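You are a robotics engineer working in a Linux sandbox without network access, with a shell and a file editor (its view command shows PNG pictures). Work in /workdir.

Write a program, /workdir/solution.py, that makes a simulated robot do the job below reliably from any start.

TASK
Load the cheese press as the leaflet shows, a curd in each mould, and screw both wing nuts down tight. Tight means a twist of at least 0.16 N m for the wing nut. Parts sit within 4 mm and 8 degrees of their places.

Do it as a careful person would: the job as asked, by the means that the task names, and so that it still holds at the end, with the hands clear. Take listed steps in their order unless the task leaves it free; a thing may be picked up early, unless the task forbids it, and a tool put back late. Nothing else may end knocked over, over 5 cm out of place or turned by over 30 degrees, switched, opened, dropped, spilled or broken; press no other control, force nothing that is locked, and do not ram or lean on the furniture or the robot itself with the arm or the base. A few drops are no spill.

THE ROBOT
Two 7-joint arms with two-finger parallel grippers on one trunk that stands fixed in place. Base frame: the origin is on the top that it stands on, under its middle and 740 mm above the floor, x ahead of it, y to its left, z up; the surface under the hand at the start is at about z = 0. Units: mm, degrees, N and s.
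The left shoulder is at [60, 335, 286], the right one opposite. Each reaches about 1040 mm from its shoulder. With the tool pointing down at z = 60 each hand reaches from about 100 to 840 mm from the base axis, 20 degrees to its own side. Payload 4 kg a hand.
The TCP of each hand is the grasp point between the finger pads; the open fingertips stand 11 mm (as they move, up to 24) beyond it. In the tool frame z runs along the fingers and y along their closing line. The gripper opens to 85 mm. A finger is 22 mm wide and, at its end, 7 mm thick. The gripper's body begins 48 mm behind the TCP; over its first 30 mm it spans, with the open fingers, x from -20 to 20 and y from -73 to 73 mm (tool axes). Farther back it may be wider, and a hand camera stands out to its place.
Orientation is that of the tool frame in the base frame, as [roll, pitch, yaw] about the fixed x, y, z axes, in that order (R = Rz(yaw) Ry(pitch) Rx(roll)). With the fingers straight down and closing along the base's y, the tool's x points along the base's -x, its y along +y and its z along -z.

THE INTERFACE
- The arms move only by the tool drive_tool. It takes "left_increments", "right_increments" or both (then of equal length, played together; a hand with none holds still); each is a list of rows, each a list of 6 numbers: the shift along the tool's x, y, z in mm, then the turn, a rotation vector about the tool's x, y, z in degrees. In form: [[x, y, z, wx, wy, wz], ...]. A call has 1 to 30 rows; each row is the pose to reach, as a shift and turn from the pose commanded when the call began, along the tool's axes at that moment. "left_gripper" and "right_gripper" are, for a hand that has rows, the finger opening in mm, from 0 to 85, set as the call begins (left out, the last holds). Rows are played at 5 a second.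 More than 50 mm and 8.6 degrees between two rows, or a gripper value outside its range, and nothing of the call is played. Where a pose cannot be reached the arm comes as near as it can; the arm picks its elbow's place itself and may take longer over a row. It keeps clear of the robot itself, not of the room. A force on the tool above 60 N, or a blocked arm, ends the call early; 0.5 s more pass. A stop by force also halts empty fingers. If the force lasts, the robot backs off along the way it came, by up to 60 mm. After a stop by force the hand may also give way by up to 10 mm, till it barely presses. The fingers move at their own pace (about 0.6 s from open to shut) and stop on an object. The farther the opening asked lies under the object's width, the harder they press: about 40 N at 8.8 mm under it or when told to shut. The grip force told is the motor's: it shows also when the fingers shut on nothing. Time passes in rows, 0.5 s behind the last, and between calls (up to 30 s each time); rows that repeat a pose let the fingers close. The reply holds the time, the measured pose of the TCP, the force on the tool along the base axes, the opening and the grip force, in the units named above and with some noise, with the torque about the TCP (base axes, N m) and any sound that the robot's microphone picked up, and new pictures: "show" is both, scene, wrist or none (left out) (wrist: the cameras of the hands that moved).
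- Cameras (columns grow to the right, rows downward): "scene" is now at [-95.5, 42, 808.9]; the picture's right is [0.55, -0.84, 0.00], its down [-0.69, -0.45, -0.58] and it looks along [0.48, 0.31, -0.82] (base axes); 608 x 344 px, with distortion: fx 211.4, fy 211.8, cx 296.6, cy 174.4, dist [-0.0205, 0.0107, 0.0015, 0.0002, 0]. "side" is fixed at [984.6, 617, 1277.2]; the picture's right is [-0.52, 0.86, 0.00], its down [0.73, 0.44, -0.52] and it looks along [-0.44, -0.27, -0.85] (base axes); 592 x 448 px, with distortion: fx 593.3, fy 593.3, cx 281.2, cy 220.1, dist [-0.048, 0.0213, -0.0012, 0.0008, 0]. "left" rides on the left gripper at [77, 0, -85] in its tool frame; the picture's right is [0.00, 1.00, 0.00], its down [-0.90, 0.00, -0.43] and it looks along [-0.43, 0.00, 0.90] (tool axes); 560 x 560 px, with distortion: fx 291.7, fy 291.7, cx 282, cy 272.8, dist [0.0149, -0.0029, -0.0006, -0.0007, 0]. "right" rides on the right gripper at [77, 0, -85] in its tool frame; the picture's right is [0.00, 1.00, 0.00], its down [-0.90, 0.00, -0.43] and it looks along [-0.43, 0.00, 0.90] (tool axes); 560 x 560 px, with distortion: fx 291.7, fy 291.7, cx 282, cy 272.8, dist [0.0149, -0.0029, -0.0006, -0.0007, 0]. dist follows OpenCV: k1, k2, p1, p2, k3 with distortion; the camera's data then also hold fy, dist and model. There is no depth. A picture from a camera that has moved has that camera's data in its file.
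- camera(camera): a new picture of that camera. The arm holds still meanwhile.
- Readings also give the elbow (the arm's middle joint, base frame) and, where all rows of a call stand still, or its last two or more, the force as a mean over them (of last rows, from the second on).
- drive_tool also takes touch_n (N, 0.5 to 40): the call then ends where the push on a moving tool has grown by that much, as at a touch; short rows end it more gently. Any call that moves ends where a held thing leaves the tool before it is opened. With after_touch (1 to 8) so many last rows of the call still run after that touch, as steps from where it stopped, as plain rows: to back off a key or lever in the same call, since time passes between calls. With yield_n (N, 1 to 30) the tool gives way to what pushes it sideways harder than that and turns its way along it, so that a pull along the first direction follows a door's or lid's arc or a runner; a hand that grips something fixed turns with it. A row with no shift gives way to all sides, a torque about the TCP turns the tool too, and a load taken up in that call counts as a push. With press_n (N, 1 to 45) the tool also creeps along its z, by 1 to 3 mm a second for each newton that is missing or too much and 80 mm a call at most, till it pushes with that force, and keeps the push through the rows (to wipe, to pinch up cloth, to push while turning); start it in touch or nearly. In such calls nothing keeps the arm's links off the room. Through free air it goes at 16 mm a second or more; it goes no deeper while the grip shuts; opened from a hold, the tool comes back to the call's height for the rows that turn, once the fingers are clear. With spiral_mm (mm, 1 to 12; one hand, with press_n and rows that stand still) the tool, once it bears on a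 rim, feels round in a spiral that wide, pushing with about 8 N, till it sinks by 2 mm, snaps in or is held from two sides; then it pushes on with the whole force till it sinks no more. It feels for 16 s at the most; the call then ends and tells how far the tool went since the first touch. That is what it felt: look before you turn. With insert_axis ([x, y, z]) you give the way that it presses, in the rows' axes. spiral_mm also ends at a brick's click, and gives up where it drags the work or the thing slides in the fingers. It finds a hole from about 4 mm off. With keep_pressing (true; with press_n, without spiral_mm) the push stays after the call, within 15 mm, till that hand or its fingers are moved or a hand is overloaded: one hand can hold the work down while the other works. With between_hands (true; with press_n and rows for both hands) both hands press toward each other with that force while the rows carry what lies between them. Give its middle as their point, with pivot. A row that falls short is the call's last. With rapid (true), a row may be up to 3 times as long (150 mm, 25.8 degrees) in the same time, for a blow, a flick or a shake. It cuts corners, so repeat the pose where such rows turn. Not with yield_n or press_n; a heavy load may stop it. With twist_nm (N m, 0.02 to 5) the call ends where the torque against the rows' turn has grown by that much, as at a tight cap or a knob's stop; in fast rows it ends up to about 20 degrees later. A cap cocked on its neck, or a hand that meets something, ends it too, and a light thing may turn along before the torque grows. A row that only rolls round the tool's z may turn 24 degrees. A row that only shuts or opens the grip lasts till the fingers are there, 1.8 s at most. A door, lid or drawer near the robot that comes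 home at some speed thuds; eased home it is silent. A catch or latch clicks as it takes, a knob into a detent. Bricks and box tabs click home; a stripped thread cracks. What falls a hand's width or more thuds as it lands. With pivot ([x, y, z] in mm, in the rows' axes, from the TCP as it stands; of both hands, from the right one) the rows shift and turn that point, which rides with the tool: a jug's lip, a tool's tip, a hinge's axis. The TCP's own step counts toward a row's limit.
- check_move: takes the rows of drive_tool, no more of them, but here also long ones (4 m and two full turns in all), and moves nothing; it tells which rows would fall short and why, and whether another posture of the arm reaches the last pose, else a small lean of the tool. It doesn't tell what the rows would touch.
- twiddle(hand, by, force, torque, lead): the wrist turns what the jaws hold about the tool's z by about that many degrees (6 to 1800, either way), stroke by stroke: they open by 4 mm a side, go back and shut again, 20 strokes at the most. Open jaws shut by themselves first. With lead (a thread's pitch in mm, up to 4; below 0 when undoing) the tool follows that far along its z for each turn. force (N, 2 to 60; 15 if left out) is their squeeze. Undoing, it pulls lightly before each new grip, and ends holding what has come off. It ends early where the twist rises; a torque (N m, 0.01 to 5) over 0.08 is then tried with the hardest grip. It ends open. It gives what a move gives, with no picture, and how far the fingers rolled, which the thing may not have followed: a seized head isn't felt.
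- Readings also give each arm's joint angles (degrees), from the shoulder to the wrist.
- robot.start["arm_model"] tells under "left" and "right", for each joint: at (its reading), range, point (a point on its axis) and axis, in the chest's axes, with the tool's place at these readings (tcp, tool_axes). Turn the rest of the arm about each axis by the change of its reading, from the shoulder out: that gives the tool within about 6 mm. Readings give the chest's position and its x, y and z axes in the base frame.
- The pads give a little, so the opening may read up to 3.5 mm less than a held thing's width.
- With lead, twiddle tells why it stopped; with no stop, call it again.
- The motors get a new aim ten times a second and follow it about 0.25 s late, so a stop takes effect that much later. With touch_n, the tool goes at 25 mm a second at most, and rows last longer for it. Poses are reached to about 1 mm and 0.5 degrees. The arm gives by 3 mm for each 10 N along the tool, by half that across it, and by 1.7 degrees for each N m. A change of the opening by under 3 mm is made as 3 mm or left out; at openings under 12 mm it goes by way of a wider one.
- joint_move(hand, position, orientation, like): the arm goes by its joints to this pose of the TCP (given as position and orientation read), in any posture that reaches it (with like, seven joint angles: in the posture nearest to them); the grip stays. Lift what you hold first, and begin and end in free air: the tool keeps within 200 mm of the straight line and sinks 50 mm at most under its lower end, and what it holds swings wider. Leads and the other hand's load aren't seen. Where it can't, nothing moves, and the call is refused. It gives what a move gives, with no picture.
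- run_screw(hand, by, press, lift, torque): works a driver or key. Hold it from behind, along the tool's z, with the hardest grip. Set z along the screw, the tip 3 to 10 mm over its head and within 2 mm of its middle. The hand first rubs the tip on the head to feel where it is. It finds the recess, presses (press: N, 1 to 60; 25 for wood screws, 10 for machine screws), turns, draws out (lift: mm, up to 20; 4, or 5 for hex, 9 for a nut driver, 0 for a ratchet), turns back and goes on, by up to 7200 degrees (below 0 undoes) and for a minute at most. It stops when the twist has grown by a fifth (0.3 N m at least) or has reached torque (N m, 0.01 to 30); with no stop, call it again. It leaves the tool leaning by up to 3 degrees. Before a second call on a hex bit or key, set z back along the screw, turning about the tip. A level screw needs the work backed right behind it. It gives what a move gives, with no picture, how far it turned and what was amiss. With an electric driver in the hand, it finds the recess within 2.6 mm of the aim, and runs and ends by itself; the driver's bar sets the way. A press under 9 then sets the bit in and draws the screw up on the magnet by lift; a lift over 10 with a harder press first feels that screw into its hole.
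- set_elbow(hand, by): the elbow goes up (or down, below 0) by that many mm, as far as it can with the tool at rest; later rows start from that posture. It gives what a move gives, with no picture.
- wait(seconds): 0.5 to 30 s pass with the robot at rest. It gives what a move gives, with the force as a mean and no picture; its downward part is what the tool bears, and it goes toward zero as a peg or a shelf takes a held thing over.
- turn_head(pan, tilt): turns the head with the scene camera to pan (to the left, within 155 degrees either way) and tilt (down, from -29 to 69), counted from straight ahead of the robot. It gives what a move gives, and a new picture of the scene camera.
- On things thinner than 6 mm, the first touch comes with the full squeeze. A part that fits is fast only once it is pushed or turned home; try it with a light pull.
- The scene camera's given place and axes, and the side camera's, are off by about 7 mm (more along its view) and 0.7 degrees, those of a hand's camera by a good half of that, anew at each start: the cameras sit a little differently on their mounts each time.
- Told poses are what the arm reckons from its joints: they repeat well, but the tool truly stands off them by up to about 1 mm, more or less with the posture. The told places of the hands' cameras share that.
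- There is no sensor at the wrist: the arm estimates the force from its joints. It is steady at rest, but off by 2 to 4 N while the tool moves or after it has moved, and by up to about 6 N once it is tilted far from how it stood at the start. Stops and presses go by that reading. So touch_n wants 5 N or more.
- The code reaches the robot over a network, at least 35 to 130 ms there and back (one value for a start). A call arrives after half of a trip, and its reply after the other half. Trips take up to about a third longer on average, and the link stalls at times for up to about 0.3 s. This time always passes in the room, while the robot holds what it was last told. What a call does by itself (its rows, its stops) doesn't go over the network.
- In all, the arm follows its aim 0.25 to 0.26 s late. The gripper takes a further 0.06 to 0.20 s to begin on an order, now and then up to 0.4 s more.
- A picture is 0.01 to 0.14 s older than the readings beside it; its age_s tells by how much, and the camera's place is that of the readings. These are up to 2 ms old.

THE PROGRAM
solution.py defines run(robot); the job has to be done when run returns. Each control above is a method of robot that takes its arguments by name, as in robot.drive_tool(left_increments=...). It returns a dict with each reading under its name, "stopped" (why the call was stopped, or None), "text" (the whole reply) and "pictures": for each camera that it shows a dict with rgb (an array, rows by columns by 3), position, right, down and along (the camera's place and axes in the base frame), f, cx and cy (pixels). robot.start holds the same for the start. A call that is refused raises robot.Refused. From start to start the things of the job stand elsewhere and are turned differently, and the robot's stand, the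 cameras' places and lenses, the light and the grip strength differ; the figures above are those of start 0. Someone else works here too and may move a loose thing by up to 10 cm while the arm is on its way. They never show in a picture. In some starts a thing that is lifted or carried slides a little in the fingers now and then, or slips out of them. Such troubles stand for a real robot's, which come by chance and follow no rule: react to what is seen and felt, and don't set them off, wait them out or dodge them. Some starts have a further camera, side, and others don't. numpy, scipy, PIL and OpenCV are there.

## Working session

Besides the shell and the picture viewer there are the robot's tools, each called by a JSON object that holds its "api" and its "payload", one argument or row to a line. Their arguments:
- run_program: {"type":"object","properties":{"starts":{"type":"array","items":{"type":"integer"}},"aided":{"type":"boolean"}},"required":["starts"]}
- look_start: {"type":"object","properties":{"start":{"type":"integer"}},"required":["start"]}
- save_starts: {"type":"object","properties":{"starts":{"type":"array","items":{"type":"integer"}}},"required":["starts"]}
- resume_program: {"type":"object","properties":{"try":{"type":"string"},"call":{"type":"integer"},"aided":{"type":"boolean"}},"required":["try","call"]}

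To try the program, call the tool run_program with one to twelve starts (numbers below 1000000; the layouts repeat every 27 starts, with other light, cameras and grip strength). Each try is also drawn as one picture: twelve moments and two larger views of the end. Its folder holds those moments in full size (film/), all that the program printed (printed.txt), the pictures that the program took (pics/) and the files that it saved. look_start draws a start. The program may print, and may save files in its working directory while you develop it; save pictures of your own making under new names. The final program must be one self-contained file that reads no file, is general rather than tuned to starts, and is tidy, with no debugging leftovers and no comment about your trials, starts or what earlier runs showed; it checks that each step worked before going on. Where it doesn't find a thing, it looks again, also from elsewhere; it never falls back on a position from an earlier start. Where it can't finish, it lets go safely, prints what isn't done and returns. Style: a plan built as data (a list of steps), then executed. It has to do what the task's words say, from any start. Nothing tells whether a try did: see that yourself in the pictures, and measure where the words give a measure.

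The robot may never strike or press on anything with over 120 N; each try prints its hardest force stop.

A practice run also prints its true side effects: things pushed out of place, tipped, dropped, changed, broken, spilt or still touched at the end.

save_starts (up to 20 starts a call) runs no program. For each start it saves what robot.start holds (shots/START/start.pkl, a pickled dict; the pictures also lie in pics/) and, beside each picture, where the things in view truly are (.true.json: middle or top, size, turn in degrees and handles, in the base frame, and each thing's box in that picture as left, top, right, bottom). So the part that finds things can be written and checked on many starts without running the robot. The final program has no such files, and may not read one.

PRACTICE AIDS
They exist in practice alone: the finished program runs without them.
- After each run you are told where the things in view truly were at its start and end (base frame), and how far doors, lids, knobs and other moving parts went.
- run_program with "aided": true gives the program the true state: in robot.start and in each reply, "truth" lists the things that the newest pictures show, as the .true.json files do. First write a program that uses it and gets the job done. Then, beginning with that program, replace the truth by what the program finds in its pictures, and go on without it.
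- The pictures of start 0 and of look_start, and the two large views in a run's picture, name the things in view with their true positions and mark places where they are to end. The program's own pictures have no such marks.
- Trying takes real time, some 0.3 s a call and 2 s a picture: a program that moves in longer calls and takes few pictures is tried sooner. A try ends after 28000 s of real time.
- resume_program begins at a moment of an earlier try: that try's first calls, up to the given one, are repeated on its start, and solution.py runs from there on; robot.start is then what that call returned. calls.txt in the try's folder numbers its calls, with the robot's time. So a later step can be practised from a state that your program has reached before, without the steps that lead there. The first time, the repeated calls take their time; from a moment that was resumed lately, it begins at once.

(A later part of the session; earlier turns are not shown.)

View /workdir/runs/048_start2009/film.png

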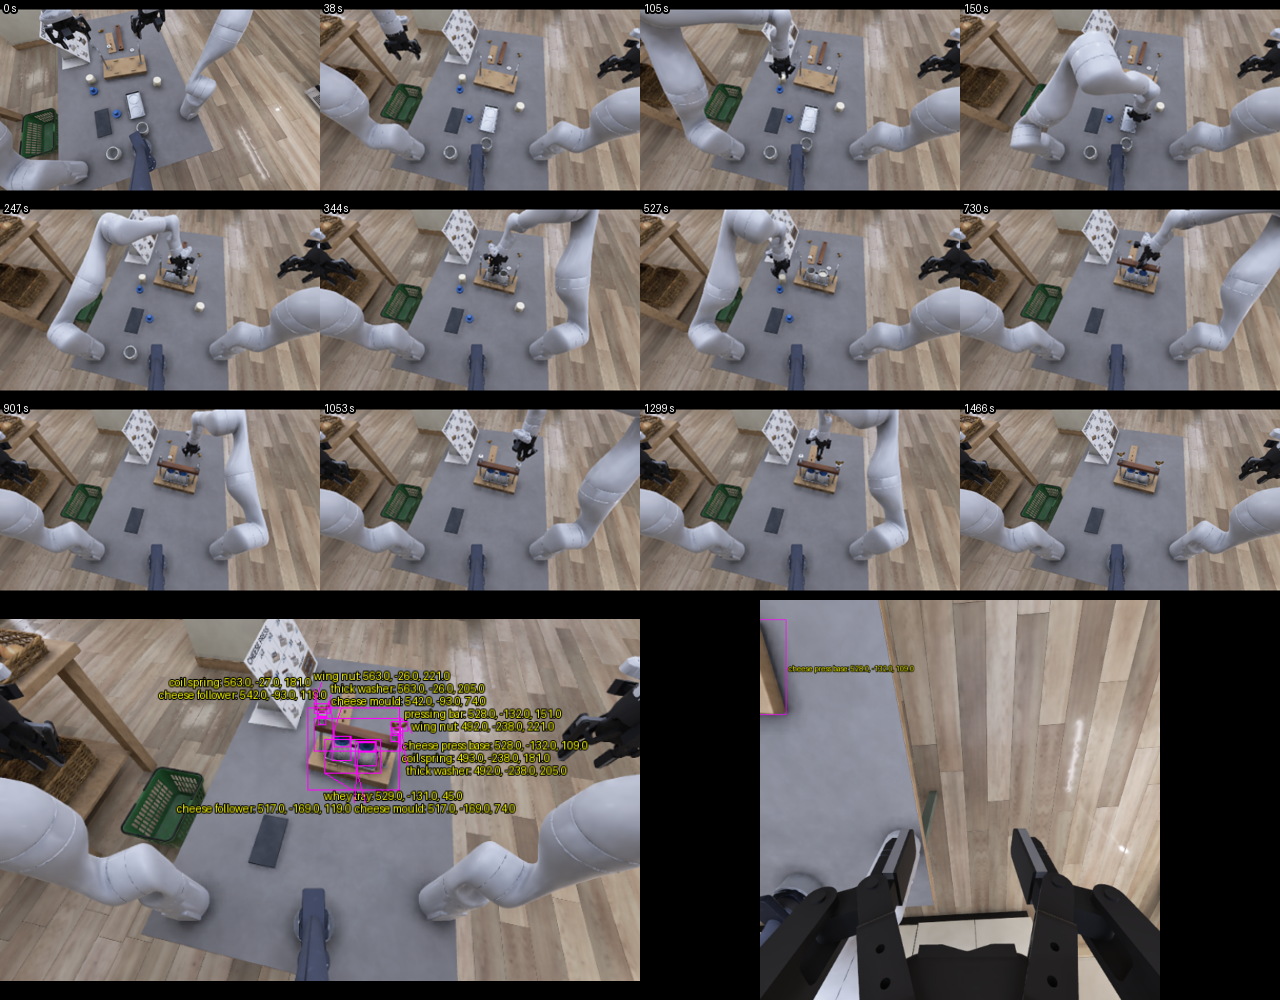

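{"api": "run_program", "payload": {
  "starts": [2010,2011,2012,2013,2014,2015,2016,2017,2018]
}}

```text
start 2010: the program ran to its end; ended at 1166 s after 701 calls; force stops 0; side effects: none; picture: runs/049_start2010/film.png
truly, at the start (base frame, mm): cheese press base middle [309.0, 162.0, 109.0], turned -107.0 degrees; whey tray middle [282.0, 474.0, 10.0], turned 2.0 degrees; pressing bar middle [77.0, -137.0, 10.0], turned 81.0 degrees; cheese mould middle [486.0, 599.0, 35.0], turned 174.0 degrees; fresh curd middle [592.0, 549.0, 27.0], turned 59.0 degrees; cheese follower middle [493.0, 212.0, 22.0], turned -156.0 degrees; coil spring middle [479.0, 119.0, 20.0], turned -138.0 degrees; thick washer middle [131.0, 121.0, 4.0], turned -173.0 degrees; cheese mould middle [363.0, 639.0, 35.0], turned -131.0 degrees; fresh curd middle [630.0, 333.0, 27.0], turned -84.0 degrees; cheese follower middle [592.0, 240.0, 22.0], turned -4.0 degrees; coil spring middle [169.0, -92.0, 28.0], turned 147.0 degrees; thick washer middle [308.0, -223.0, 4.0], turned 28.0 degrees; wing nut middle [404.0, -15.0, 10.0], turned 72.0 degrees; wing nut middle [341.0, -151.0, 10.0], turned 86.0 degrees; slate board middle [518.0, 420.0, 4.0], turned -103.0 degrees
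truly, at the end (base frame, mm): cheese press base middle [309.0, 162.0, 109.0], turned -107.0 degrees; whey tray middle [309.0, 161.0, 45.0], turned -107.0 degrees; pressing bar middle [310.0, 163.0, 151.0], turned 73.0 degrees; cheese mould middle [319.0, 200.0, 74.0], turned 118.0 degrees; fresh curd middle [297.0, 123.0, 70.0], turned -8.0 degrees; cheese follower middle [319.0, 200.0, 119.0], turned -167.0 degrees; coil spring middle [276.0, 54.0, 181.0], turned -164.0 degrees; thick washer middle [276.0, 55.0, 205.0], turned 169.0 degrees; cheese mould middle [297.0, 124.0, 74.0], turned 144.0 degrees; fresh curd middle [319.0, 201.0, 70.0], turned -111.0 degrees; cheese follower middle [297.0, 124.0, 119.0], turned -35.0 degrees; coil spring middle [341.0, 268.0, 181.0], turned -145.0 degrees; thick washer middle [342.0, 270.0, 205.0], turned 82.0 degrees; wing nut middle [342.0, 269.0, 221.0], turned -124.0 degrees; wing nut middle [276.0, 55.0, 221.0], turned 137.0 degrees; slate board middle [518.0, 420.0, 4.0], turned -103.0 degrees
The press is loaded and both wing nuts are tight.

start 2011: the program ran to its end; ended at 1098 s after 665 calls; force stops 0; side effects: none; picture: runs/049_start2011/film.png
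truly, at the start (base frame, mm): cheese press base middle [317.0, 182.0, 109.0], turned -87.0 degrees; whey tray middle [145.0, 515.0, 10.0], turned 164.0 degrees; pressing bar middle [273.0, -132.0, 10.0], turned -88.0 degrees; cheese mould middle [360.0, 522.0, 35.0], turned -93.0 degrees; fresh curd middle [471.0, 214.0, 27.0], turned -27.0 degrees; cheese follower middle [213.0, 394.0, 22.0], turned -131.0 degrees; coil spring middle [452.0, 125.0, 20.0], turned -38.0 degrees; thick washer middle [469.0, -195.0, 4.0], turned 97.0 degrees; cheese mould middle [508.0, 331.0, 35.0], turned -136.0 degrees; fresh curd middle [359.0, 403.0, 27.0], turned 48.0 degrees; cheese follower middle [156.0, 99.0, 22.0], turned -72.0 degrees; coil spring middle [455.0, 69.0, 20.0], turned -66.0 degrees; thick washer middle [192.0, -124.0, 4.0], turned 27.0 degrees; wing nut middle [84.0, -10.0, 10.0], turned 95.0 degrees; wing nut middle [422.0, -144.0, 10.0], turned -5.0 degrees; slate board middle [464.0, 478.0, 4.0], turned -88.0 degrees
truly, at the end (base frame, mm): cheese press base middle [315.0, 184.0, 109.0], turned -90.0 degrees; whey tray middle [314.0, 183.0, 45.0], turned 90.0 degrees; pressing bar middle [315.0, 184.0, 151.0], turned -90.0 degrees; cheese mould middle [313.0, 223.0, 74.0], turned -174.0 degrees; fresh curd middle [313.0, 145.0, 70.0], turned -46.0 degrees; cheese follower middle [313.0, 223.0, 119.0], turned -151.0 degrees; coil spring middle [316.0, 297.0, 181.0], turned -22.0 degrees; thick washer middle [316.0, 296.0, 205.0], turned 160.0 degrees; cheese mould middle [313.0, 144.0, 74.0], turned -172.0 degrees; fresh curd middle [314.0, 223.0, 70.0], turned 11.0 degrees; cheese follower middle [313.0, 144.0, 119.0], turned -97.0 degrees; coil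 spring middle [314.0, 72.0, 181.0], turned -75.0 degrees; thick washer middle [316.0, 72.0, 205.0], turned 41.0 degrees; wing nut middle [316.0, 296.0, 221.0], turned -123.0 degrees; wing nut middle [315.0, 72.0, 221.0], turned -158.0 degrees; slate board middle [464.0, 478.0, 4.0], turned -88.0 degrees
The press is loaded and both wing nuts are tight.

start 2012: the program ran to its end; ended at 1263 s after 713 calls; force stops 0; side effects: none; picture: runs/049_start2012/film.png
truly, at the start (base frame, mm): cheese press base middle [265.0, -132.0, 109.0], turned -79.0 degrees; whey tray middle [86.0, 164.0, 10.0], turned 23.0 degrees; pressing bar middle [228.0, -554.0, 10.0], turned -100.0 degrees; cheese mould middle [218.0, 345.0, 35.0], turned -67.0 degrees; fresh curd middle [344.0, 308.0, 27.0], turned 95.0 degrees; cheese follower middle [497.0, -98.0, 22.0], turned 158.0 degrees; coil spring middle [297.0, -309.0, 20.0], turned -87.0 degrees; thick washer middle [433.0, -440.0, 4.0], turned 11.0 degrees; cheese mould middle [498.0, 23.0, 35.0], turned 23.0 degrees; fresh curd middle [291.0, 110.0, 27.0], turned -101.0 degrees; cheese follower middle [95.0, -63.0, 22.0], turned 73.0 degrees; coil spring middle [506.0, -601.0, 20.0], turned -84.0 degrees; thick washer middle [325.0, -537.0, 8.0], turned 129.0 degrees; wing nut middle [444.0, -525.0, 10.0], turned 108.0 degrees; wing nut middle [464.0, -362.0, 10.0], turned -118.0 degrees; leaflet middle [612.0, -363.0, 133.0], turned -81.0 degrees
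truly, at the end (base frame, mm): cheese press base middle [264.0, -132.0, 109.0], turned -79.0 degrees; whey tray middle [264.0, -132.0, 45.0], turned 101.0 degrees; pressing bar middle [263.0, -131.0, 151.0], turned -79.0 degrees; cheese mould middle [255.0, -92.0, 74.0], turned -55.0 degrees; fresh curd middle [254.0, -93.0, 70.0], turned 86.0 degrees; cheese follower middle [271.0, -171.0, 119.0], turned 135.0 degrees; coil spring middle [242.0, -22.0, 181.0], turned -41.0 degrees; thick washer middle [286.0, -242.0, 205.0], turned 64.0 degrees; cheese mould middle [271.0, -171.0, 74.0], turned -8.0 degrees; fresh curd middle [272.0, -171.0, 70.0], turned -128.0 degrees; cheese follower middle [255.0, -92.0, 119.0], turned 67.0 degrees; coil spring middle [286.0, -242.0, 181.0], turned -28.0 degrees; thick washer middle [242.0, -22.0, 205.0], turned -136.0 degrees; wing nut middle [243.0, -22.0, 221.0], turned -35.0 degrees; wing nut middle [286.0, -242.0, 221.0], turned -84.0 degrees; peg board middle [350.0, -453.0, 12.0], turned -79.0 degrees
fit the second washer: it lies otherwise than was thought
The press is loaded and both wing nuts are tight.

start 2013: the program ran to its end; ended at 1203 s after 736 calls; force stops 0; side effects: none; picture: runs/049_start2013/film.png
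truly, at the start (base frame, mm): cheese press base middle [333.0, -115.0, 109.0], turned -84.0 degrees; whey tray middle [118.0, 147.0, 10.0], turned 93.0 degrees; pressing bar middle [304.0, -446.0, 10.0], turned 110.0 degrees; cheese mould middle [256.0, 321.0, 35.0], turned 8.0 degrees; fresh curd middle [467.0, 390.0, 27.0], turned -104.0 degrees; cheese follower middle [453.0, -6.0, 22.0], turned 84.0 degrees; coil spring middle [458.0, -344.0, 20.0], turned 8.0 degrees; thick washer middle [173.0, -444.0, 4.0], turned 75.0 degrees; cheese mould middle [358.0, 140.0, 35.0], turned -115.0 degrees; fresh curd middle [612.0, 57.0, 27.0], turned -44.0 degrees; cheese follower middle [477.0, -84.0, 22.0], turned -109.0 degrees; coil spring middle [509.0, -194.0, 20.0], turned -113.0 degrees; thick washer middle [418.0, -535.0, 11.0], turned -42.0 degrees; wing nut middle [166.0, -197.0, 10.0], turned 106.0 degrees; wing nut middle [520.0, -408.0, 10.0], turned -19.0 degrees; leaflet middle [671.0, -344.0, 133.0], turned -83.0 degrees
truly, at the end (base frame, mm): cheese press base middle [334.0, -115.0, 109.0], turned -84.0 degrees; whey tray middle [334.0, -114.0, 45.0], turned 96.0 degrees; pressing bar middle [334.0, -114.0, 151.0], turned 96.0 degrees; cheese mould middle [330.0, -74.0, 74.0], turned -3.0 degrees; fresh curd middle [331.0, -75.0, 70.0], turned -172.0 degrees; cheese follower middle [330.0, -74.0, 119.0], turned 85.0 degrees; coil spring middle [323.0, -2.0, 181.0], turned 59.0 degrees; thick washer middle [323.0, -3.0, 205.0], turned 85.0 degrees; cheese mould middle [339.0, -153.0, 74.0], turned -141.0 degrees; fresh curd middle [339.0, -152.0, 70.0], turned -78.0 degrees; cheese follower middle [339.0, -153.0, 119.0], turned -124.0 degrees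; coil spring middle [345.0, -225.0, 181.0], turned -104.0 degrees; thick washer middle [345.0, -227.0, 205.0], turned 26.0 degrees; wing nut middle [322.0, -3.0, 221.0], turned -61.0 degrees; wing nut middle [345.0, -226.0, 221.0], turned 89.0 degrees; peg board middle [399.0, -429.0, 12.0], turned -83.0 degrees
fit the second washer: stopped in row 6 (left hand): the held thing left the tool; the commanded pose is now the measured one
The press is loaded and both wing nuts are tight.

start 2014: the program ran to its end; ended at 1117 s after 663 calls; force stops 0; side effects: none; picture: runs/049_start2014/film.png
truly, at the start (base frame, mm): cheese press base middle [338.0, 130.0, 109.0], turned -104.0 degrees; whey tray middle [336.0, 411.0, 10.0], turned -3.0 degrees; pressing bar middle [215.0, -190.0, 10.0], turned -103.0 degrees; cheese mould middle [430.0, 526.0, 35.0], turned 103.0 degrees; fresh curd middle [530.0, 139.0, 27.0], turned -88.0 degrees; cheese follower middle [511.0, 433.0, 22.0], turned -153.0 degrees; coil spring middle [465.0, 46.0, 20.0], turned -149.0 degrees; thick washer middle [158.0, 65.0, 4.0], turned 157.0 degrees; cheese mould middle [265.0, 574.0, 35.0], turned -47.0 degrees; fresh curd middle [573.0, 301.0, 35.0], turned -145.0 degrees; cheese follower middle [187.0, 147.0, 22.0], turned 44.0 degrees; coil spring middle [552.0, 14.0, 20.0], turned -109.0 degrees; thick washer middle [94.0, -204.0, 4.0], turned -33.0 degrees; wing nut middle [409.0, -100.0, 10.0], turned 12.0 degrees; wing nut middle [335.0, -330.0, 10.0], turned -125.0 degrees; peg board middle [290.0, -180.0, 12.0], turned -98.0 degrees
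truly, at the end (base frame, mm): cheese press base middle [339.0, 130.0, 109.0], turned -104.0 degrees; whey tray middle [338.0, 131.0, 45.0], turned -104.0 degrees; pressing bar middle [339.0, 131.0, 151.0], turned -104.0 degrees; cheese mould middle [329.0, 92.0, 74.0], turned 31.0 degrees; fresh curd middle [328.0, 92.0, 70.0], turned -109.0 degrees; cheese follower middle [349.0, 170.0, 119.0], turned 166.0 degrees; coil spring middle [312.0, 21.0, 181.0], turned -164.0 degrees; thick washer middle [311.0, 22.0, 205.0], turned 131.0 degrees; cheese mould middle [348.0, 170.0, 74.0], turned -124.0 degrees; fresh curd middle [349.0, 171.0, 70.0], turned -172.0 degrees; cheese follower middle [329.0, 92.0, 119.0], turned 11.0 degrees; coil spring middle [366.0, 240.0, 181.0], turned -84.0 degrees; thick washer middle [366.0, 239.0, 205.0], turned 52.0 degrees; wing nut middle [366.0, 239.0, 221.0], turned -131.0 degrees; wing nut middle [312.0, 22.0, 221.0], turned -61.0 degrees
The press is loaded and both wing nuts are tight.

start 2015: the program ran to its end; ended at 1363 s after 794 calls; force stops 0; side effects: none; picture: runs/049_start2015/film.png
truly, at the start (base frame, mm): cheese press base middle [367.0, -173.0, 109.0], turned -79.0 degrees; whey tray middle [183.0, 127.0, 10.0], turned -130.0 degrees; pressing bar middle [324.0, -533.0, 10.0], turned -82.0 degrees; cheese mould middle [425.0, 291.0, 35.0], turned -143.0 degrees; fresh curd middle [399.0, 87.0, 27.0], turned 26.0 degrees; cheese follower middle [202.0, -69.0, 22.0], turned -71.0 degrees; coil spring middle [228.0, -332.0, 20.0], turned 136.0 degrees; thick washer middle [545.0, -153.0, 4.0], turned 160.0 degrees; cheese mould middle [461.0, 184.0, 35.0], turned -166.0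 degrees; fresh curd middle [628.0, 103.0, 27.0], turned -66.0 degrees; cheese follower middle [571.0, -227.0, 22.0], turned -170.0 degrees; coil spring middle [203.0, -175.0, 20.0], turned -40.0 degrees; thick washer middle [459.0, -468.0, 4.0], turned 134.0 degrees; wing nut middle [468.0, -642.0, 10.0], turned 70.0 degrees; wing nut middle [153.0, -305.0, 10.0], turned -66.0 degrees; leaflet middle [643.0, -501.0, 133.0], turned -86.0 degrees
truly, at the end (base frame, mm): cheese press base middle [369.0, -173.0, 109.0], turned -80.0 degrees; whey tray middle [369.0, -173.0, 45.0], turned -79.0 degrees; pressing bar middle [369.0, -174.0, 151.0], turned -80.0 degrees; cheese mould middle [362.0, -134.0, 74.0], turned 175.0 degrees; fresh curd middle [378.0, -212.0, 70.0], turned -8.0 degrees; cheese follower middle [362.0, -134.0, 119.0], turned -60.0 degrees; coil spring middle [388.0, -283.0, 181.0], turned 150.0 degrees; thick washer middle [389.0, -284.0, 205.0], turned 155.0 degrees; cheese mould middle [378.0, -212.0, 74.0], turned 161.0 degrees; fresh curd middle [363.0, -134.0, 70.0], turned -105.0 degrees; cheese follower middle [378.0, -212.0, 119.0], turned -162.0 degrees; coil spring middle [348.0, -64.0, 181.0], turned -25.0 degrees; thick washer middle [348.0, -64.0, 205.0], turned -164.0 degrees; wing nut middle [389.0, -284.0, 221.0], turned -106.0 degrees; wing nut middle [349.0, -63.0, 221.0], turned -67.0 degrees; peg board middle [392.0, -474.0, 12.0], turned -86.0 degrees
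The press is loaded and both wing nuts are tight.

start 2016: the program ran to its end; ended at 1291 s after 741 calls; force stops 0; side effects: none; picture: runs/049_start2016/film.png
truly, at the start (base frame, mm): cheese press base middle [267.0, 216.0, 109.0], turned 104.0 degrees; whey tray middle [203.0, 460.0, 10.0], turned 179.0 degrees; pressing bar middle [240.0, -152.0, 10.0], turned -93.0 degrees; cheese mould middle [404.0, 523.0, 35.0], turned 169.0 degrees; fresh curd middle [644.0, 504.0, 31.0], turned -170.0 degrees; cheese follower middle [451.0, 277.0, 22.0], turned -97.0 degrees; coil spring middle [363.0, 23.0, 20.0], turned -11.0 degrees; thick washer middle [433.0, 156.0, 4.0], turned 171.0 degrees; cheese mould middle [275.0, 619.0, 35.0], turned -154.0 degrees; fresh curd middle [552.0, 385.0, 33.0], turned 135.0 degrees; cheese follower middle [528.0, 129.0, 22.0], turned 57.0 degrees; coil spring middle [171.0, 7.0, 20.0], turned -149.0 degrees; thick washer middle [396.0, -294.0, 4.0], turned 172.0 degrees; wing nut middle [406.0, -38.0, 10.0], turned 87.0 degrees; wing nut middle [422.0, 100.0, 10.0], turned -104.0 degrees; peg board middle [327.0, -119.0, 12.0], turned -93.0 degrees
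truly, at the end (base frame, mm): cheese press base middle [265.0, 215.0, 109.0], turned 103.0 degrees; whey tray middle [266.0, 214.0, 45.0], turned 103.0 degrees; pressing bar middle [265.0, 214.0, 151.0], turned -77.0 degrees; cheese mould middle [275.0, 175.0, 74.0], turned 107.0 degrees; fresh curd middle [275.0, 176.0, 70.0], turned 65.0 degrees; cheese follower middle [275.0, 175.0, 119.0], turned -121.0 degrees; coil spring middle [290.0, 105.0, 181.0], turned -12.0 degrees; thick washer middle [290.0, 105.0, 205.0], turned -178.0 degrees; cheese mould middle [256.0, 254.0, 74.0], turned 132.0 degrees; fresh curd middle [256.0, 254.0, 70.0], turned 112.0 degrees; cheese follower middle [256.0, 254.0, 119.0], turned 85.0 degrees; coil spring middle [240.0, 325.0, 181.0], turned -85.0 degrees; thick washer middle [240.0, 324.0, 205.0], turned -92.0 degrees; wing nut middle [241.0, 324.0, 221.0], turned 66.0 degrees; wing nut middle [290.0, 106.0, 221.0], turned 26.0 degrees
fit the bar: it slipped out of the fingers
The press is loaded and both wing nuts are tight.

start 2017: the program ran to its end; ended at 1139 s after 675 calls; force stops 0; side effects: none; picture: runs/049_start2017/film.png
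truly, at the start (base frame, mm): cheese press base middle [253.0, 247.0, 109.0], turned -77.0 degrees; whey tray middle [93.0, 548.0, 10.0], turned 31.0 degrees; pressing bar middle [253.0, -71.0, 10.0], turned -78.0 degrees; cheese mould middle [318.0, 739.0, 35.0], turned -77.0 degrees; fresh curd middle [415.0, 384.0, 27.0], turned -109.0 degrees; cheese follower middle [271.0, 473.0, 22.0], turned 153.0 degrees; coil spring middle [153.0, 64.0, 20.0], turned -10.0 degrees; thick washer middle [418.0, 99.0, 4.0], turned 141.0 degrees; cheese mould middle [30.0, 224.0, 35.0], turned -74.0 degrees; fresh curd middle [384.0, 665.0, 27.0], turned 146.0 degrees; cheese follower middle [391.0, 246.0, 22.0], turned 80.0 degrees; coil spring middle [124.0, 101.0, 20.0], turned -23.0 degrees; thick washer middle [308.0, -74.0, 10.0], turned -3.0 degrees; wing nut middle [446.0, 17.0, 10.0], turned -151.0 degrees; wing nut middle [91.0, -71.0, 10.0], turned 95.0 degrees; slate board middle [364.0, 558.0, 4.0], turned -83.0 degrees
truly, at the end (base frame, mm): cheese press base middle [253.0, 247.0, 109.0], turned -77.0 degrees; whey tray middle [254.0, 247.0, 45.0], turned -77.0 degrees; pressing bar middle [254.0, 247.0, 151.0], turned -77.0 degrees; cheese mould middle [246.0, 286.0, 74.0], turned -146.0 degrees; fresh curd middle [247.0, 285.0, 70.0], turned -135.0 degrees; cheese follower middle [263.0, 208.0, 119.0], turned 88.0 degrees; coil spring middle [278.0, 137.0, 181.0], turned -21.0 degrees; thick washer middle [278.0, 138.0, 205.0], turned 155.0 degrees; cheese mould middle [263.0, 208.0, 74.0], turned 50.0 degrees; fresh curd middle [263.0, 208.0, 70.0], turned 76.0 degrees; cheese follower middle [246.0, 286.0, 119.0], turned 92.0 degrees; coil spring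 middle [230.0, 357.0, 181.0], turned -69.0 degrees; thick washer middle [229.0, 357.0, 205.0], turned 89.0 degrees; wing nut middle [229.0, 357.0, 221.0], turned -105.0 degrees; wing nut middle [277.0, 138.0, 221.0], turned 45.0 degrees; slate board middle [364.0, 557.0, 4.0], turned -83.0 degrees
The press is loaded and both wing nuts are tight.

start 2018: the program ran to its end; ended at 1293 s after 796 calls; force stops 0; side effects: none; picture: runs/049_start2018/film.png
truly, at the start (base frame, mm): cheese press base middle [315.0, 147.0, 109.0], turned -110.0 degrees; whey tray middle [258.0, 483.0, 10.0], turned 151.0 degrees; pressing bar middle [179.0, -142.0, 10.0], turned -101.0 degrees; cheese mould middle [431.0, 531.0, 35.0], turned -150.0 degrees; fresh curd middle [666.0, 161.0, 27.0], turned 90.0 degrees; cheese follower middle [490.0, 222.0, 22.0], turned -74.0 degrees; coil spring middle [273.0, -323.0, 20.0], turned 87.0 degrees; thick washer middle [275.0, -234.0, 12.0], turned 12.0 degrees; cheese mould middle [428.0, 429.0, 35.0], turned 105.0 degrees; fresh curd middle [350.0, 625.0, 27.0], turned 51.0 degrees; cheese follower middle [509.0, 36.0, 22.0], turned 68.0 degrees; coil spring middle [159.0, 65.0, 20.0], turned 135.0 degrees; thick washer middle [324.0, -270.0, 4.0], turned -111.0 degrees; wing nut middle [92.0, 126.0, 10.0], turned -2.0 degrees; wing nut middle [417.0, 11.0, 10.0], turned 154.0 degrees; peg board middle [284.0, -148.0, 12.0], turned -107.0 degrees
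truly, at the end (base frame, mm): cheese press base middle [314.0, 147.0, 109.0], turned -109.0 degrees; whey tray middle [314.0, 146.0, 45.0], turned 70.0 degrees; pressing bar middle [314.0, 146.0, 151.0], turned -110.0 degrees; cheese mould middle [327.0, 184.0, 74.0], turned 153.0 degrees; fresh curd middle [327.0, 186.0, 70.0], turned -19.0 degrees; cheese follower middle [327.0, 184.0, 119.0], turned -88.0 degrees; coil spring middle [352.0, 253.0, 181.0], turned 148.0 degrees; thick washer middle [276.0, 41.0, 205.0], turned 28.0 degrees; cheese mould middle [300.0, 110.0, 74.0], turned 50.0 degrees; fresh curd middle [301.0, 111.0, 70.0], turned -40.0 degrees; cheese follower middle [300.0, 110.0, 119.0], turned 89.0 degrees; coil spring middle [276.0, 42.0, 181.0], turned 122.0 degrees; thick washer middle [351.0, 253.0, 205.0], turned -57.0 degrees; wing nut middle [351.0, 253.0, 221.0], turned 52.0 degrees; wing nut middle [277.0, 41.0, 221.0], turned -46.0 degrees; leaflet middle [493.0, -269.0, 133.0], turned -106.0 degrees
fit the first curd: it slipped out of the fingers
The press is loaded and both wing nuts are tight.
```

```bash
cd /workdir && cmp solution.py final_048.py && echo same && ls runs | tail -3
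```

```text
same
049_start2016
049_start2017
049_start2018
```

{"api": "run_program", "payload": {
  "starts": [2019,2020,2021,2022,2023,2024,2025,2026]
}}

```text
start 2019: the program ran to its end; ended at 1159 s after 725 calls; force stops 0; side effects: none; picture: runs/050_start2019/film.png
truly, at the start (base frame, mm): cheese press base middle [493.0, 189.0, 109.0], turned 7.0 degrees; whey tray middle [245.0, 504.0, 10.0], turned -177.0 degrees; pressing bar middle [145.0, -127.0, 10.0], turned -64.0 degrees; cheese mould middle [361.0, 713.0, 35.0], turned -21.0 degrees; fresh curd middle [254.0, 646.0, 27.0], turned -173.0 degrees; cheese follower middle [174.0, 148.0, 22.0], turned 101.0 degrees; coil spring middle [398.0, -317.0, 20.0], turned 159.0 degrees; thick washer middle [430.0, -54.0, 4.0], turned -95.0 degrees; cheese mould middle [602.0, 476.0, 35.0], turned -176.0 degrees; fresh curd middle [394.0, 367.0, 27.0], turned 117.0 degrees; cheese follower middle [294.0, 303.0, 22.0], turned 76.0 degrees; coil spring middle [452.0, 23.0, 20.0], turned 96.0 degrees; thick washer middle [422.0, -191.0, 4.0], turned -151.0 degrees; wing nut middle [257.0, 87.0, 10.0], turned 102.0 degrees; wing nut middle [494.0, -158.0, 10.0], turned 57.0 degrees; peg board middle [353.0, -132.0, 12.0], turned -90.0 degrees
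truly, at the end (base frame, mm): cheese press base middle [493.0, 191.0, 109.0], turned 7.0 degrees; whey tray middle [492.0, 192.0, 45.0], turned -173.0 degrees; pressing bar middle [493.0, 191.0, 151.0], turned 7.0 degrees; cheese mould middle [532.0, 198.0, 74.0], turned -88.0 degrees; fresh curd middle [532.0, 197.0, 70.0], turned 107.0 degrees; cheese follower middle [532.0, 198.0, 119.0], turned 34.0 degrees; coil spring middle [603.0, 205.0, 181.0], turned -145.0 degrees; thick washer middle [381.0, 177.0, 205.0], turned -77.0 degrees; cheese mould middle [453.0, 188.0, 74.0], turned 151.0 degrees; fresh curd middle [453.0, 189.0, 70.0], turned 94.0 degrees; cheese follower middle [453.0, 187.0, 119.0], turned 60.0 degrees; coil spring middle [382.0, 177.0, 181.0], turned 115.0 degrees; thick washer middle [604.0, 205.0, 205.0], turned -121.0 degrees; wing nut middle [382.0, 177.0, 221.0], turned -50.0 degrees; wing nut middle [604.0, 205.0, 221.0], turned 61.0 degrees; slate board middle [494.0, 473.0, 4.0], turned -90.0 degrees
fit the tray: the whey tray is not where it was
The press is loaded and both wing nuts are tight.

start 2020: the program ran to its end; ended at 769 s after 458 calls; force stops 0; side effects: none; picture: runs/050_start2020/film.png
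truly, at the start (base frame, mm): cheese press base middle [248.0, -103.0, 109.0], turned -83.0 degrees; whey tray middle [212.0, 154.0, 10.0], turned -168.0 degrees; pressing bar middle [324.0, -476.0, 10.0], turned 99.0 degrees; cheese mould middle [237.0, 276.0, 35.0], turned 148.0 degrees; fresh curd middle [478.0, 322.0, 27.0], turned -73.0 degrees; cheese follower middle [489.0, 55.0, 22.0], turned -165.0 degrees; coil spring middle [413.0, -163.0, 20.0], turned 122.0 degrees; thick washer middle [413.0, -396.0, 12.0], turned 148.0 degrees; cheese mould middle [364.0, 352.0, 35.0], turned 84.0 degrees; fresh curd middle [580.0, 136.0, 27.0], turned -60.0 degrees; cheese follower middle [412.0, -11.0, 22.0], turned 68.0 degrees; coil spring middle [509.0, -571.0, 20.0], turned 86.0 degrees; thick washer middle [366.0, -284.0, 4.0], turned 71.0 degrees; wing nut middle [488.0, -229.0, 10.0], turned -111.0 degrees; wing nut middle [210.0, -341.0, 10.0], turned 54.0 degrees; leaflet middle [678.0, -445.0, 133.0], turned -79.0 degrees
truly, at the end (base frame, mm): cheese press base middle [248.0, -103.0, 109.0], turned -83.0 degrees; whey tray middle [247.0, -103.0, 45.0], turned -83.0 degrees; pressing bar middle [324.0, -476.0, 10.0], turned 99.0 degrees; cheese mould middle [252.0, -141.0, 74.0], turned 3.0 degrees; fresh curd middle [478.0, 322.0, 27.0], turned -73.0 degrees; cheese follower middle [489.0, 55.0, 22.0], turned -165.0 degrees; coil spring middle [413.0, -163.0, 20.0], turned 122.0 degrees; thick washer middle [413.0, -396.0, 12.0], turned 148.0 degrees; cheese mould middle [242.0, -64.0, 74.0], turned 38.0 degrees; fresh curd middle [253.0, -140.0, 70.0], turned -118.0 degrees; cheese follower middle [412.0, -11.0, 22.0], turned 68.0 degrees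; coil spring middle [509.0, -571.0, 20.0], turned 86.0 degrees; thick washer middle [366.0, -284.0, 4.0], turned 71.0 degrees; wing nut middle [488.0, -229.0, 10.0], turned -111.0 degrees; wing nut middle [210.0, -341.0, 10.0], turned 54.0 degrees; peg board middle [402.0, -429.0, 12.0], turned -70.0 degrees
fit the second mould: the mould is not where it was
fit the first curd: it does not sit at its place
fit the first curd: the fingers did not get hold of it
Stopped: the curd was not found. Not done: fit the first curd, fit the second curd, fit the first follower, fit the second follower, fit the bar, fit the first spring, fit the second spring, fit the first washer, fit the second washer, fit the first wing nut, tighten the first wing nut, fit the second wing nut, tighten the second wing nut.

start 2021: the program ran to its end; ended at 1086 s after 656 calls; force stops 0; side effects: none; picture: runs/050_start2021/film.png
truly, at the start (base frame, mm): cheese press base middle [257.0, -141.0, 109.0], turned -68.0 degrees; whey tray middle [221.0, 122.0, 10.0], turned 46.0 degrees; pressing bar middle [247.0, -472.0, 10.0], turned -100.0 degrees; cheese mould middle [329.0, 363.0, 35.0], turned -68.0 degrees; fresh curd middle [560.0, 92.0, 27.0], turned 179.0 degrees; cheese follower middle [551.0, 207.0, 22.0], turned -118.0 degrees; coil spring middle [479.0, -320.0, 20.0], turned -81.0 degrees; thick washer middle [440.0, -248.0, 4.0], turned -150.0 degrees; cheese mould middle [247.0, 323.0, 35.0], turned 175.0 degrees; fresh curd middle [478.0, -81.0, 27.0], turned -83.0 degrees; cheese follower middle [591.0, -55.0, 22.0], turned 135.0 degrees; coil spring middle [316.0, -324.0, 20.0], turned 149.0 degrees; thick washer middle [508.0, -588.0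, 4.0], turned 39.0 degrees; wing nut middle [458.0, -375.0, 10.0], turned 17.0 degrees; wing nut middle [477.0, -484.0, 10.0], turned -53.0 degrees; slate board middle [439.0, 169.0, 4.0], turned -81.0 degrees
truly, at the end (base frame, mm): cheese press base middle [257.0, -141.0, 109.0], turned -68.0 degrees; whey tray middle [257.0, -142.0, 45.0], turned 113.0 degrees; pressing bar middle [256.0, -141.0, 151.0], turned -68.0 degrees; cheese mould middle [273.0, -178.0, 74.0], turned -76.0 degrees; fresh curd middle [242.0, -103.0, 70.0], turned 140.0 degrees; cheese follower middle [242.0, -104.0, 119.0], turned -171.0 degrees; coil spring middle [299.0, -245.0, 181.0], turned -60.0 degrees; thick washer middle [299.0, -245.0, 205.0], turned -159.0 degrees; cheese mould middle [242.0, -104.0, 74.0], turned -178.0 degrees; fresh curd middle [272.0, -177.0, 70.0], turned -105.0 degrees; cheese follower middle [272.0, -178.0, 119.0], turned 106.0 degrees; coil spring middle [214.0, -38.0, 181.0], turned -150.0 degrees; thick washer middle [214.0, -38.0, 205.0], turned 131.0 degrees; wing nut middle [300.0, -245.0, 221.0], turned 85.0 degrees; wing nut middle [215.0, -38.0, 221.0], turned 6.0 degrees; peg board middle [397.0, -451.0, 12.0], turned -81.0 degrees
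The press is loaded and both wing nuts are tight.

start 2022: the program ran to its end; ended at 1214 s after 727 calls; force stops 0; side effects: none; picture: runs/050_start2022/film.png
truly, at the start (base frame, mm): cheese press base middle [276.0, -172.0, 109.0], turned -93.0 degrees; whey tray middle [126.0, 150.0, 10.0], turned -134.0 degrees; pressing bar middle [71.0, -440.0, 10.0], turned -15.0 degrees; cheese mould middle [438.0, 332.0, 35.0], turned -179.0 degrees; fresh curd middle [465.0, -21.0, 35.0], turned 133.0 degrees; cheese follower middle [28.0, -126.0, 22.0], turned 51.0 degrees; coil spring middle [323.0, -511.0, 28.0], turned -34.0 degrees; thick washer middle [413.0, -490.0, 4.0], turned 96.0 degrees; cheese mould middle [301.0, 42.0, 35.0], turned 124.0 degrees; fresh curd middle [407.0, -122.0, 27.0], turned 8.0 degrees; cheese follower middle [544.0, -134.0, 22.0], turned -117.0 degrees; coil spring middle [387.0, -353.0, 20.0], turned -85.0 degrees; thick washer middle [392.0, -584.0, 4.0], turned 66.0 degrees; wing nut middle [102.0, -195.0, 10.0], turned -53.0 degrees; wing nut middle [389.0, -251.0, 10.0], turned -70.0 degrees; leaflet middle [543.0, -462.0, 133.0], turned -90.0 degrees
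truly, at the end (base frame, mm): cheese press base middle [276.0, -172.0, 109.0], turned -93.0 degrees; whey tray middle [277.0, -172.0, 45.0], turned -93.0 degrees; pressing bar middle [277.0, -171.0, 151.0], turned 87.0 degrees; cheese mould middle [280.0, -132.0, 74.0], turned 120.0 degrees; fresh curd middle [280.0, -131.0, 70.0], turned 112.0 degrees; cheese follower middle [280.0, -132.0, 119.0], turned 100.0 degrees; coil spring middle [282.0, -59.0, 181.0], turned 59.0 degrees; thick washer middle [269.0, -283.0, 205.0], turned 128.0 degrees; cheese mould middle [276.0, -212.0, 74.0], turned 111.0 degrees; fresh curd middle [278.0, -211.0, 70.0], turned -7.0 degrees; cheese follower middle [276.0, -212.0, 119.0], turned -103.0 degrees; coil spring middle [269.0, -283.0, 181.0], turned -65.0 degrees; thick washer middle [282.0, -60.0, 205.0], turned -170.0 degrees; wing nut middle [282.0, -60.0, 221.0], turned -60.0 degrees; wing nut middle [270.0, -283.0, 221.0], turned -90.0 degrees; peg board middle [299.0, -454.0, 12.0], turned -88.0 degrees
The press is loaded and both wing nuts are tight.

start 2023: the program ran to its end; ended at 1382 s after 813 calls; force stops 0; side effects: none; picture: runs/050_start2023/film.png
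truly, at the start (base frame, mm): cheese press base middle [316.0, 83.0, 109.0], turned 16.0 degrees; whey tray middle [215.0, 314.0, 10.0], turned -53.0 degrees; pressing bar middle [312.0, -327.0, 10.0], turned -81.0 degrees; cheese mould middle [255.0, 549.0, 35.0], turned -79.0 degrees; fresh curd middle [489.0, 396.0, 27.0], turned 135.0 degrees; cheese follower middle [504.0, 258.0, 22.0], turned -109.0 degrees; coil spring middle [456.0, -6.0, 20.0], turned 90.0 degrees; thick washer middle [400.0, -175.0, 4.0], turned 117.0 degrees; cheese mould middle [37.0, 154.0, 35.0], turned -27.0 degrees; fresh curd middle [374.0, 466.0, 27.0], turned 145.0 degrees; cheese follower middle [96.0, -41.0, 22.0], turned 96.0 degrees; coil spring middle [216.0, -53.0, 20.0], turned 133.0 degrees; thick washer middle [459.0, -307.0, 4.0], turned 63.0 degrees; wing nut middle [568.0, 31.0, 10.0], turned -156.0 degrees; wing nut middle [67.0, -187.0, 10.0], turned 42.0 degrees; slate board middle [364.0, 333.0, 4.0], turned -75.0 degrees
truly, at the end (base frame, mm): cheese press base middle [317.0, 84.0, 109.0], turned 16.0 degrees; whey tray middle [317.0, 83.0, 45.0], turned 16.0 degrees; pressing bar middle [316.0, 84.0, 151.0], turned 16.0 degrees; cheese mould middle [356.0, 94.0, 74.0], turned -167.0 degrees; fresh curd middle [356.0, 93.0, 70.0], turned 82.0 degrees; cheese follower middle [356.0, 94.0, 119.0], turned -137.0 degrees; coil spring middle [425.0, 117.0, 181.0], turned 113.0 degrees; thick washer middle [209.0, 54.0, 205.0], turned 114.0 degrees; cheese mould middle [280.0, 73.0, 74.0], turned -24.0 degrees; fresh curd middle [279.0, 73.0, 70.0], turned 69.0 degrees; cheese follower middle [280.0, 73.0, 119.0], turned 82.0 degrees; coil spring middle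 [210.0, 53.0, 181.0], turned 140.0 degrees; thick washer middle [425.0, 115.0, 205.0], turned 123.0 degrees; wing nut middle [210.0, 53.0, 221.0], turned -171.0 degrees; wing nut middle [425.0, 116.0, 221.0], turned -140.0 degrees; slate board middle [364.0, 333.0, 4.0], turned -75.0 degrees
fit the second mould: the mould is not where it was
fit the second curd: it slipped out of the fingers
The press is loaded and both wing nuts are tight.

start 2024: the program ran to its end; ended at 1120 s after 648 calls; force stops 0; side effects: none; picture: runs/050_start2024/film.png
truly, at the start (base frame, mm): cheese press base middle [349.0, -248.0, 109.0], turned 166.0 degrees; whey tray middle [125.0, -188.0, 10.0], turned -124.0 degrees; pressing bar middle [655.0, -411.0, 10.0], turned -35.0 degrees; cheese mould middle [107.0, 83.0, 35.0], turned 39.0 degrees; fresh curd middle [74.0, 204.0, 27.0], turned 42.0 degrees; cheese follower middle [361.0, 216.0, 22.0], turned -63.0 degrees; coil spring middle [586.0, -156.0, 20.0], turned -42.0 degrees; thick washer middle [828.0, -341.0, 4.0], turned -164.0 degrees; cheese mould middle [531.0, 39.0, 35.0], turned 98.0 degrees; fresh curd middle [18.0, -113.0, 27.0], turned 41.0 degrees; cheese follower middle [430.0, -8.0, 22.0], turned 126.0 degrees; coil spring middle [638.0, -153.0, 20.0], turned 132.0 degrees; thick washer middle [686.0, -179.0, 4.0], turned 124.0 degrees; wing nut middle [380.0, -70.0, 10.0], turned 144.0 degrees; wing nut middle [571.0, -429.0, 10.0], turned -118.0 degrees; leaflet middle [806.0, -85.0, 133.0], turned -37.0 degrees
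truly, at the end (base frame, mm): cheese press base middle [349.0, -247.0, 109.0], turned 166.0 degrees; whey tray middle [350.0, -246.0, 45.0], turned -14.0 degrees; pressing bar middle [350.0, -246.0, 151.0], turned -14.0 degrees; cheese mould middle [312.0, -235.0, 74.0], turned -17.0 degrees; fresh curd middle [390.0, -254.0, 70.0], turned -44.0 degrees; cheese follower middle [312.0, -235.0, 119.0], turned -103.0 degrees; coil spring middle [459.0, -274.0, 181.0], turned -55.0 degrees; thick washer middle [241.0, -219.0, 205.0], turned -170.0 degrees; cheese mould middle [389.0, -255.0, 74.0], turned 71.0 degrees; fresh curd middle [312.0, -234.0, 70.0], turned 75.0 degrees; cheese follower middle [389.0, -255.0, 119.0], turned 99.0 degrees; coil spring middle [241.0, -218.0, 181.0], turned 149.0 degrees; thick washer middle [458.0, -275.0, 205.0], turned 114.0 degrees; wing nut middle [458.0, -275.0, 221.0], turned 80.0 degrees; wing nut middle [241.0, -219.0, 221.0], turned -2.0 degrees
The press is loaded and both wing nuts are tight.

start 2025: the program ran to its end; ended at 1327 s after 758 calls; force stops 0; side effects: none; picture: runs/050_start2025/film.png
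truly, at the start (base frame, mm): cheese press base middle [289.0, 248.0, 109.0], turned -82.0 degrees; whey tray middle [184.0, 608.0, 10.0], turned 105.0 degrees; pressing bar middle [280.0, -46.0, 10.0], turned -79.0 degrees; cheese mould middle [161.0, 226.0, 35.0], turned -164.0 degrees; fresh curd middle [296.0, 631.0, 27.0], turned -3.0 degrees; cheese follower middle [558.0, 432.0, 22.0], turned -135.0 degrees; coil spring middle [374.0, 78.0, 20.0], turned 10.0 degrees; thick washer middle [429.0, 92.0, 4.0], turned 111.0 degrees; cheese mould middle [371.0, 733.0, 35.0], turned 138.0 degrees; fresh curd middle [581.0, 591.0, 27.0], turned -85.0 degrees; cheese follower middle [447.0, 259.0, 22.0], turned 43.0 degrees; coil spring middle [381.0, 343.0, 20.0], turned -25.0 degrees; thick washer middle [120.0, 140.0, 4.0], turned 52.0 degrees; wing nut middle [108.0, 36.0, 10.0], turned -127.0 degrees; wing nut middle [374.0, -210.0, 10.0], turned 133.0 degrees; peg board middle [363.0, -59.0, 12.0], turned -81.0 degrees
truly, at the end (base frame, mm): cheese press base middle [289.0, 248.0, 109.0], turned -83.0 degrees; whey tray middle [289.0, 249.0, 45.0], turned -83.0 degrees; pressing bar middle [289.0, 248.0, 151.0], turned -83.0 degrees; cheese mould middle [294.0, 209.0, 74.0], turned 177.0 degrees; fresh curd middle [284.0, 286.0, 70.0], turned -73.0 degrees; cheese follower middle [294.0, 209.0, 119.0], turned -175.0 degrees; coil spring middle [303.0, 137.0, 181.0], turned -3.0 degrees; thick washer middle [302.0, 138.0, 205.0], turned 139.0 degrees; cheese mould middle [284.0, 287.0, 74.0], turned 70.0 degrees; fresh curd middle [295.0, 210.0, 70.0], turned -141.0 degrees; cheese follower middle [284.0, 288.0, 119.0], turned 48.0 degrees; coil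 spring middle [275.0, 359.0, 181.0], turned -18.0 degrees; thick washer middle [274.0, 359.0, 205.0], turned 11.0 degrees; wing nut middle [274.0, 359.0, 221.0], turned -114.0 degrees; wing nut middle [303.0, 137.0, 221.0], turned 130.0 degrees; slate board middle [408.0, 560.0, 4.0], turned -81.0 degrees
fit the first mould: stopped in row 5 (right hand): the held thing left the tool; the commanded pose is now the measured one
The press is loaded and both wing nuts are tight.

start 2026: the program ran to its end; ended at 1217 s after 724 calls; force stops 0; side effects: none; picture: runs/050_start2026/film.png
truly, at the start (base frame, mm): cheese press base middle [315.0, -86.0, 109.0], turned -99.0 degrees; whey tray middle [134.0, 163.0, 10.0], turned -109.0 degrees; pressing bar middle [226.0, -404.0, 10.0], turned -99.0 degrees; cheese mould middle [285.0, 444.0, 35.0], turned 37.0 degrees; fresh curd middle [413.0, 177.0, 27.0], turned -156.0 degrees; cheese follower middle [406.0, 434.0, 22.0], turned -20.0 degrees; coil spring middle [358.0, -315.0, 20.0], turned -120.0 degrees; thick washer middle [148.0, -190.0, 4.0], turned -13.0 degrees; cheese mould middle [456.0, -1.0, 35.0], turned 14.0 degrees; fresh curd middle [531.0, -89.0, 27.0], turned 27.0 degrees; cheese follower middle [613.0, 6.0, 22.0], turned 99.0 degrees; coil spring middle [276.0, -525.0, 9.0], turned -29.0 degrees; thick washer middle [162.0, -258.0, 4.0], turned 14.0 degrees; wing nut middle [419.0, -305.0, 10.0], turned -133.0 degrees; wing nut middle [419.0, -221.0, 10.0], turned -111.0 degrees; leaflet middle [562.0, -422.0, 133.0], turned -98.0 degrees
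truly, at the end (base frame, mm): cheese press base middle [319.0, -86.0, 109.0], turned -101.0 degrees; whey tray middle [320.0, -86.0, 45.0], turned -101.0 degrees; pressing bar middle [319.0, -86.0, 151.0], turned -101.0 degrees; cheese mould middle [329.0, -46.0, 74.0], turned -51.0 degrees; fresh curd middle [330.0, -47.0, 70.0], turned -164.0 degrees; cheese follower middle [329.0, -46.0, 119.0], turned -94.0 degrees; coil spring middle [297.0, -196.0, 181.0], turned -121.0 degrees; thick washer middle [297.0, -195.0, 205.0], turned -7.0 degrees; cheese mould middle [313.0, -125.0, 74.0], turned -11.0 degrees; fresh curd middle [315.0, -124.0, 70.0], turned 38.0 degrees; cheese follower middle [314.0, -125.0, 119.0], turned 68.0 degrees; coil spring middle [341.0, 23.0, 181.0], turned 114.0 degrees; thick washer middle [341.0, 25.0, 205.0], turned 59.0 degrees; wing nut middle [341.0, 24.0, 221.0], turned -58.0 degrees; wing nut middle [297.0, -195.0, 221.0], turned -88.0 degrees; peg board middle [300.0, -387.0, 12.0], turned -98.0 degrees
The press is loaded and both wing nuts are tight.
```

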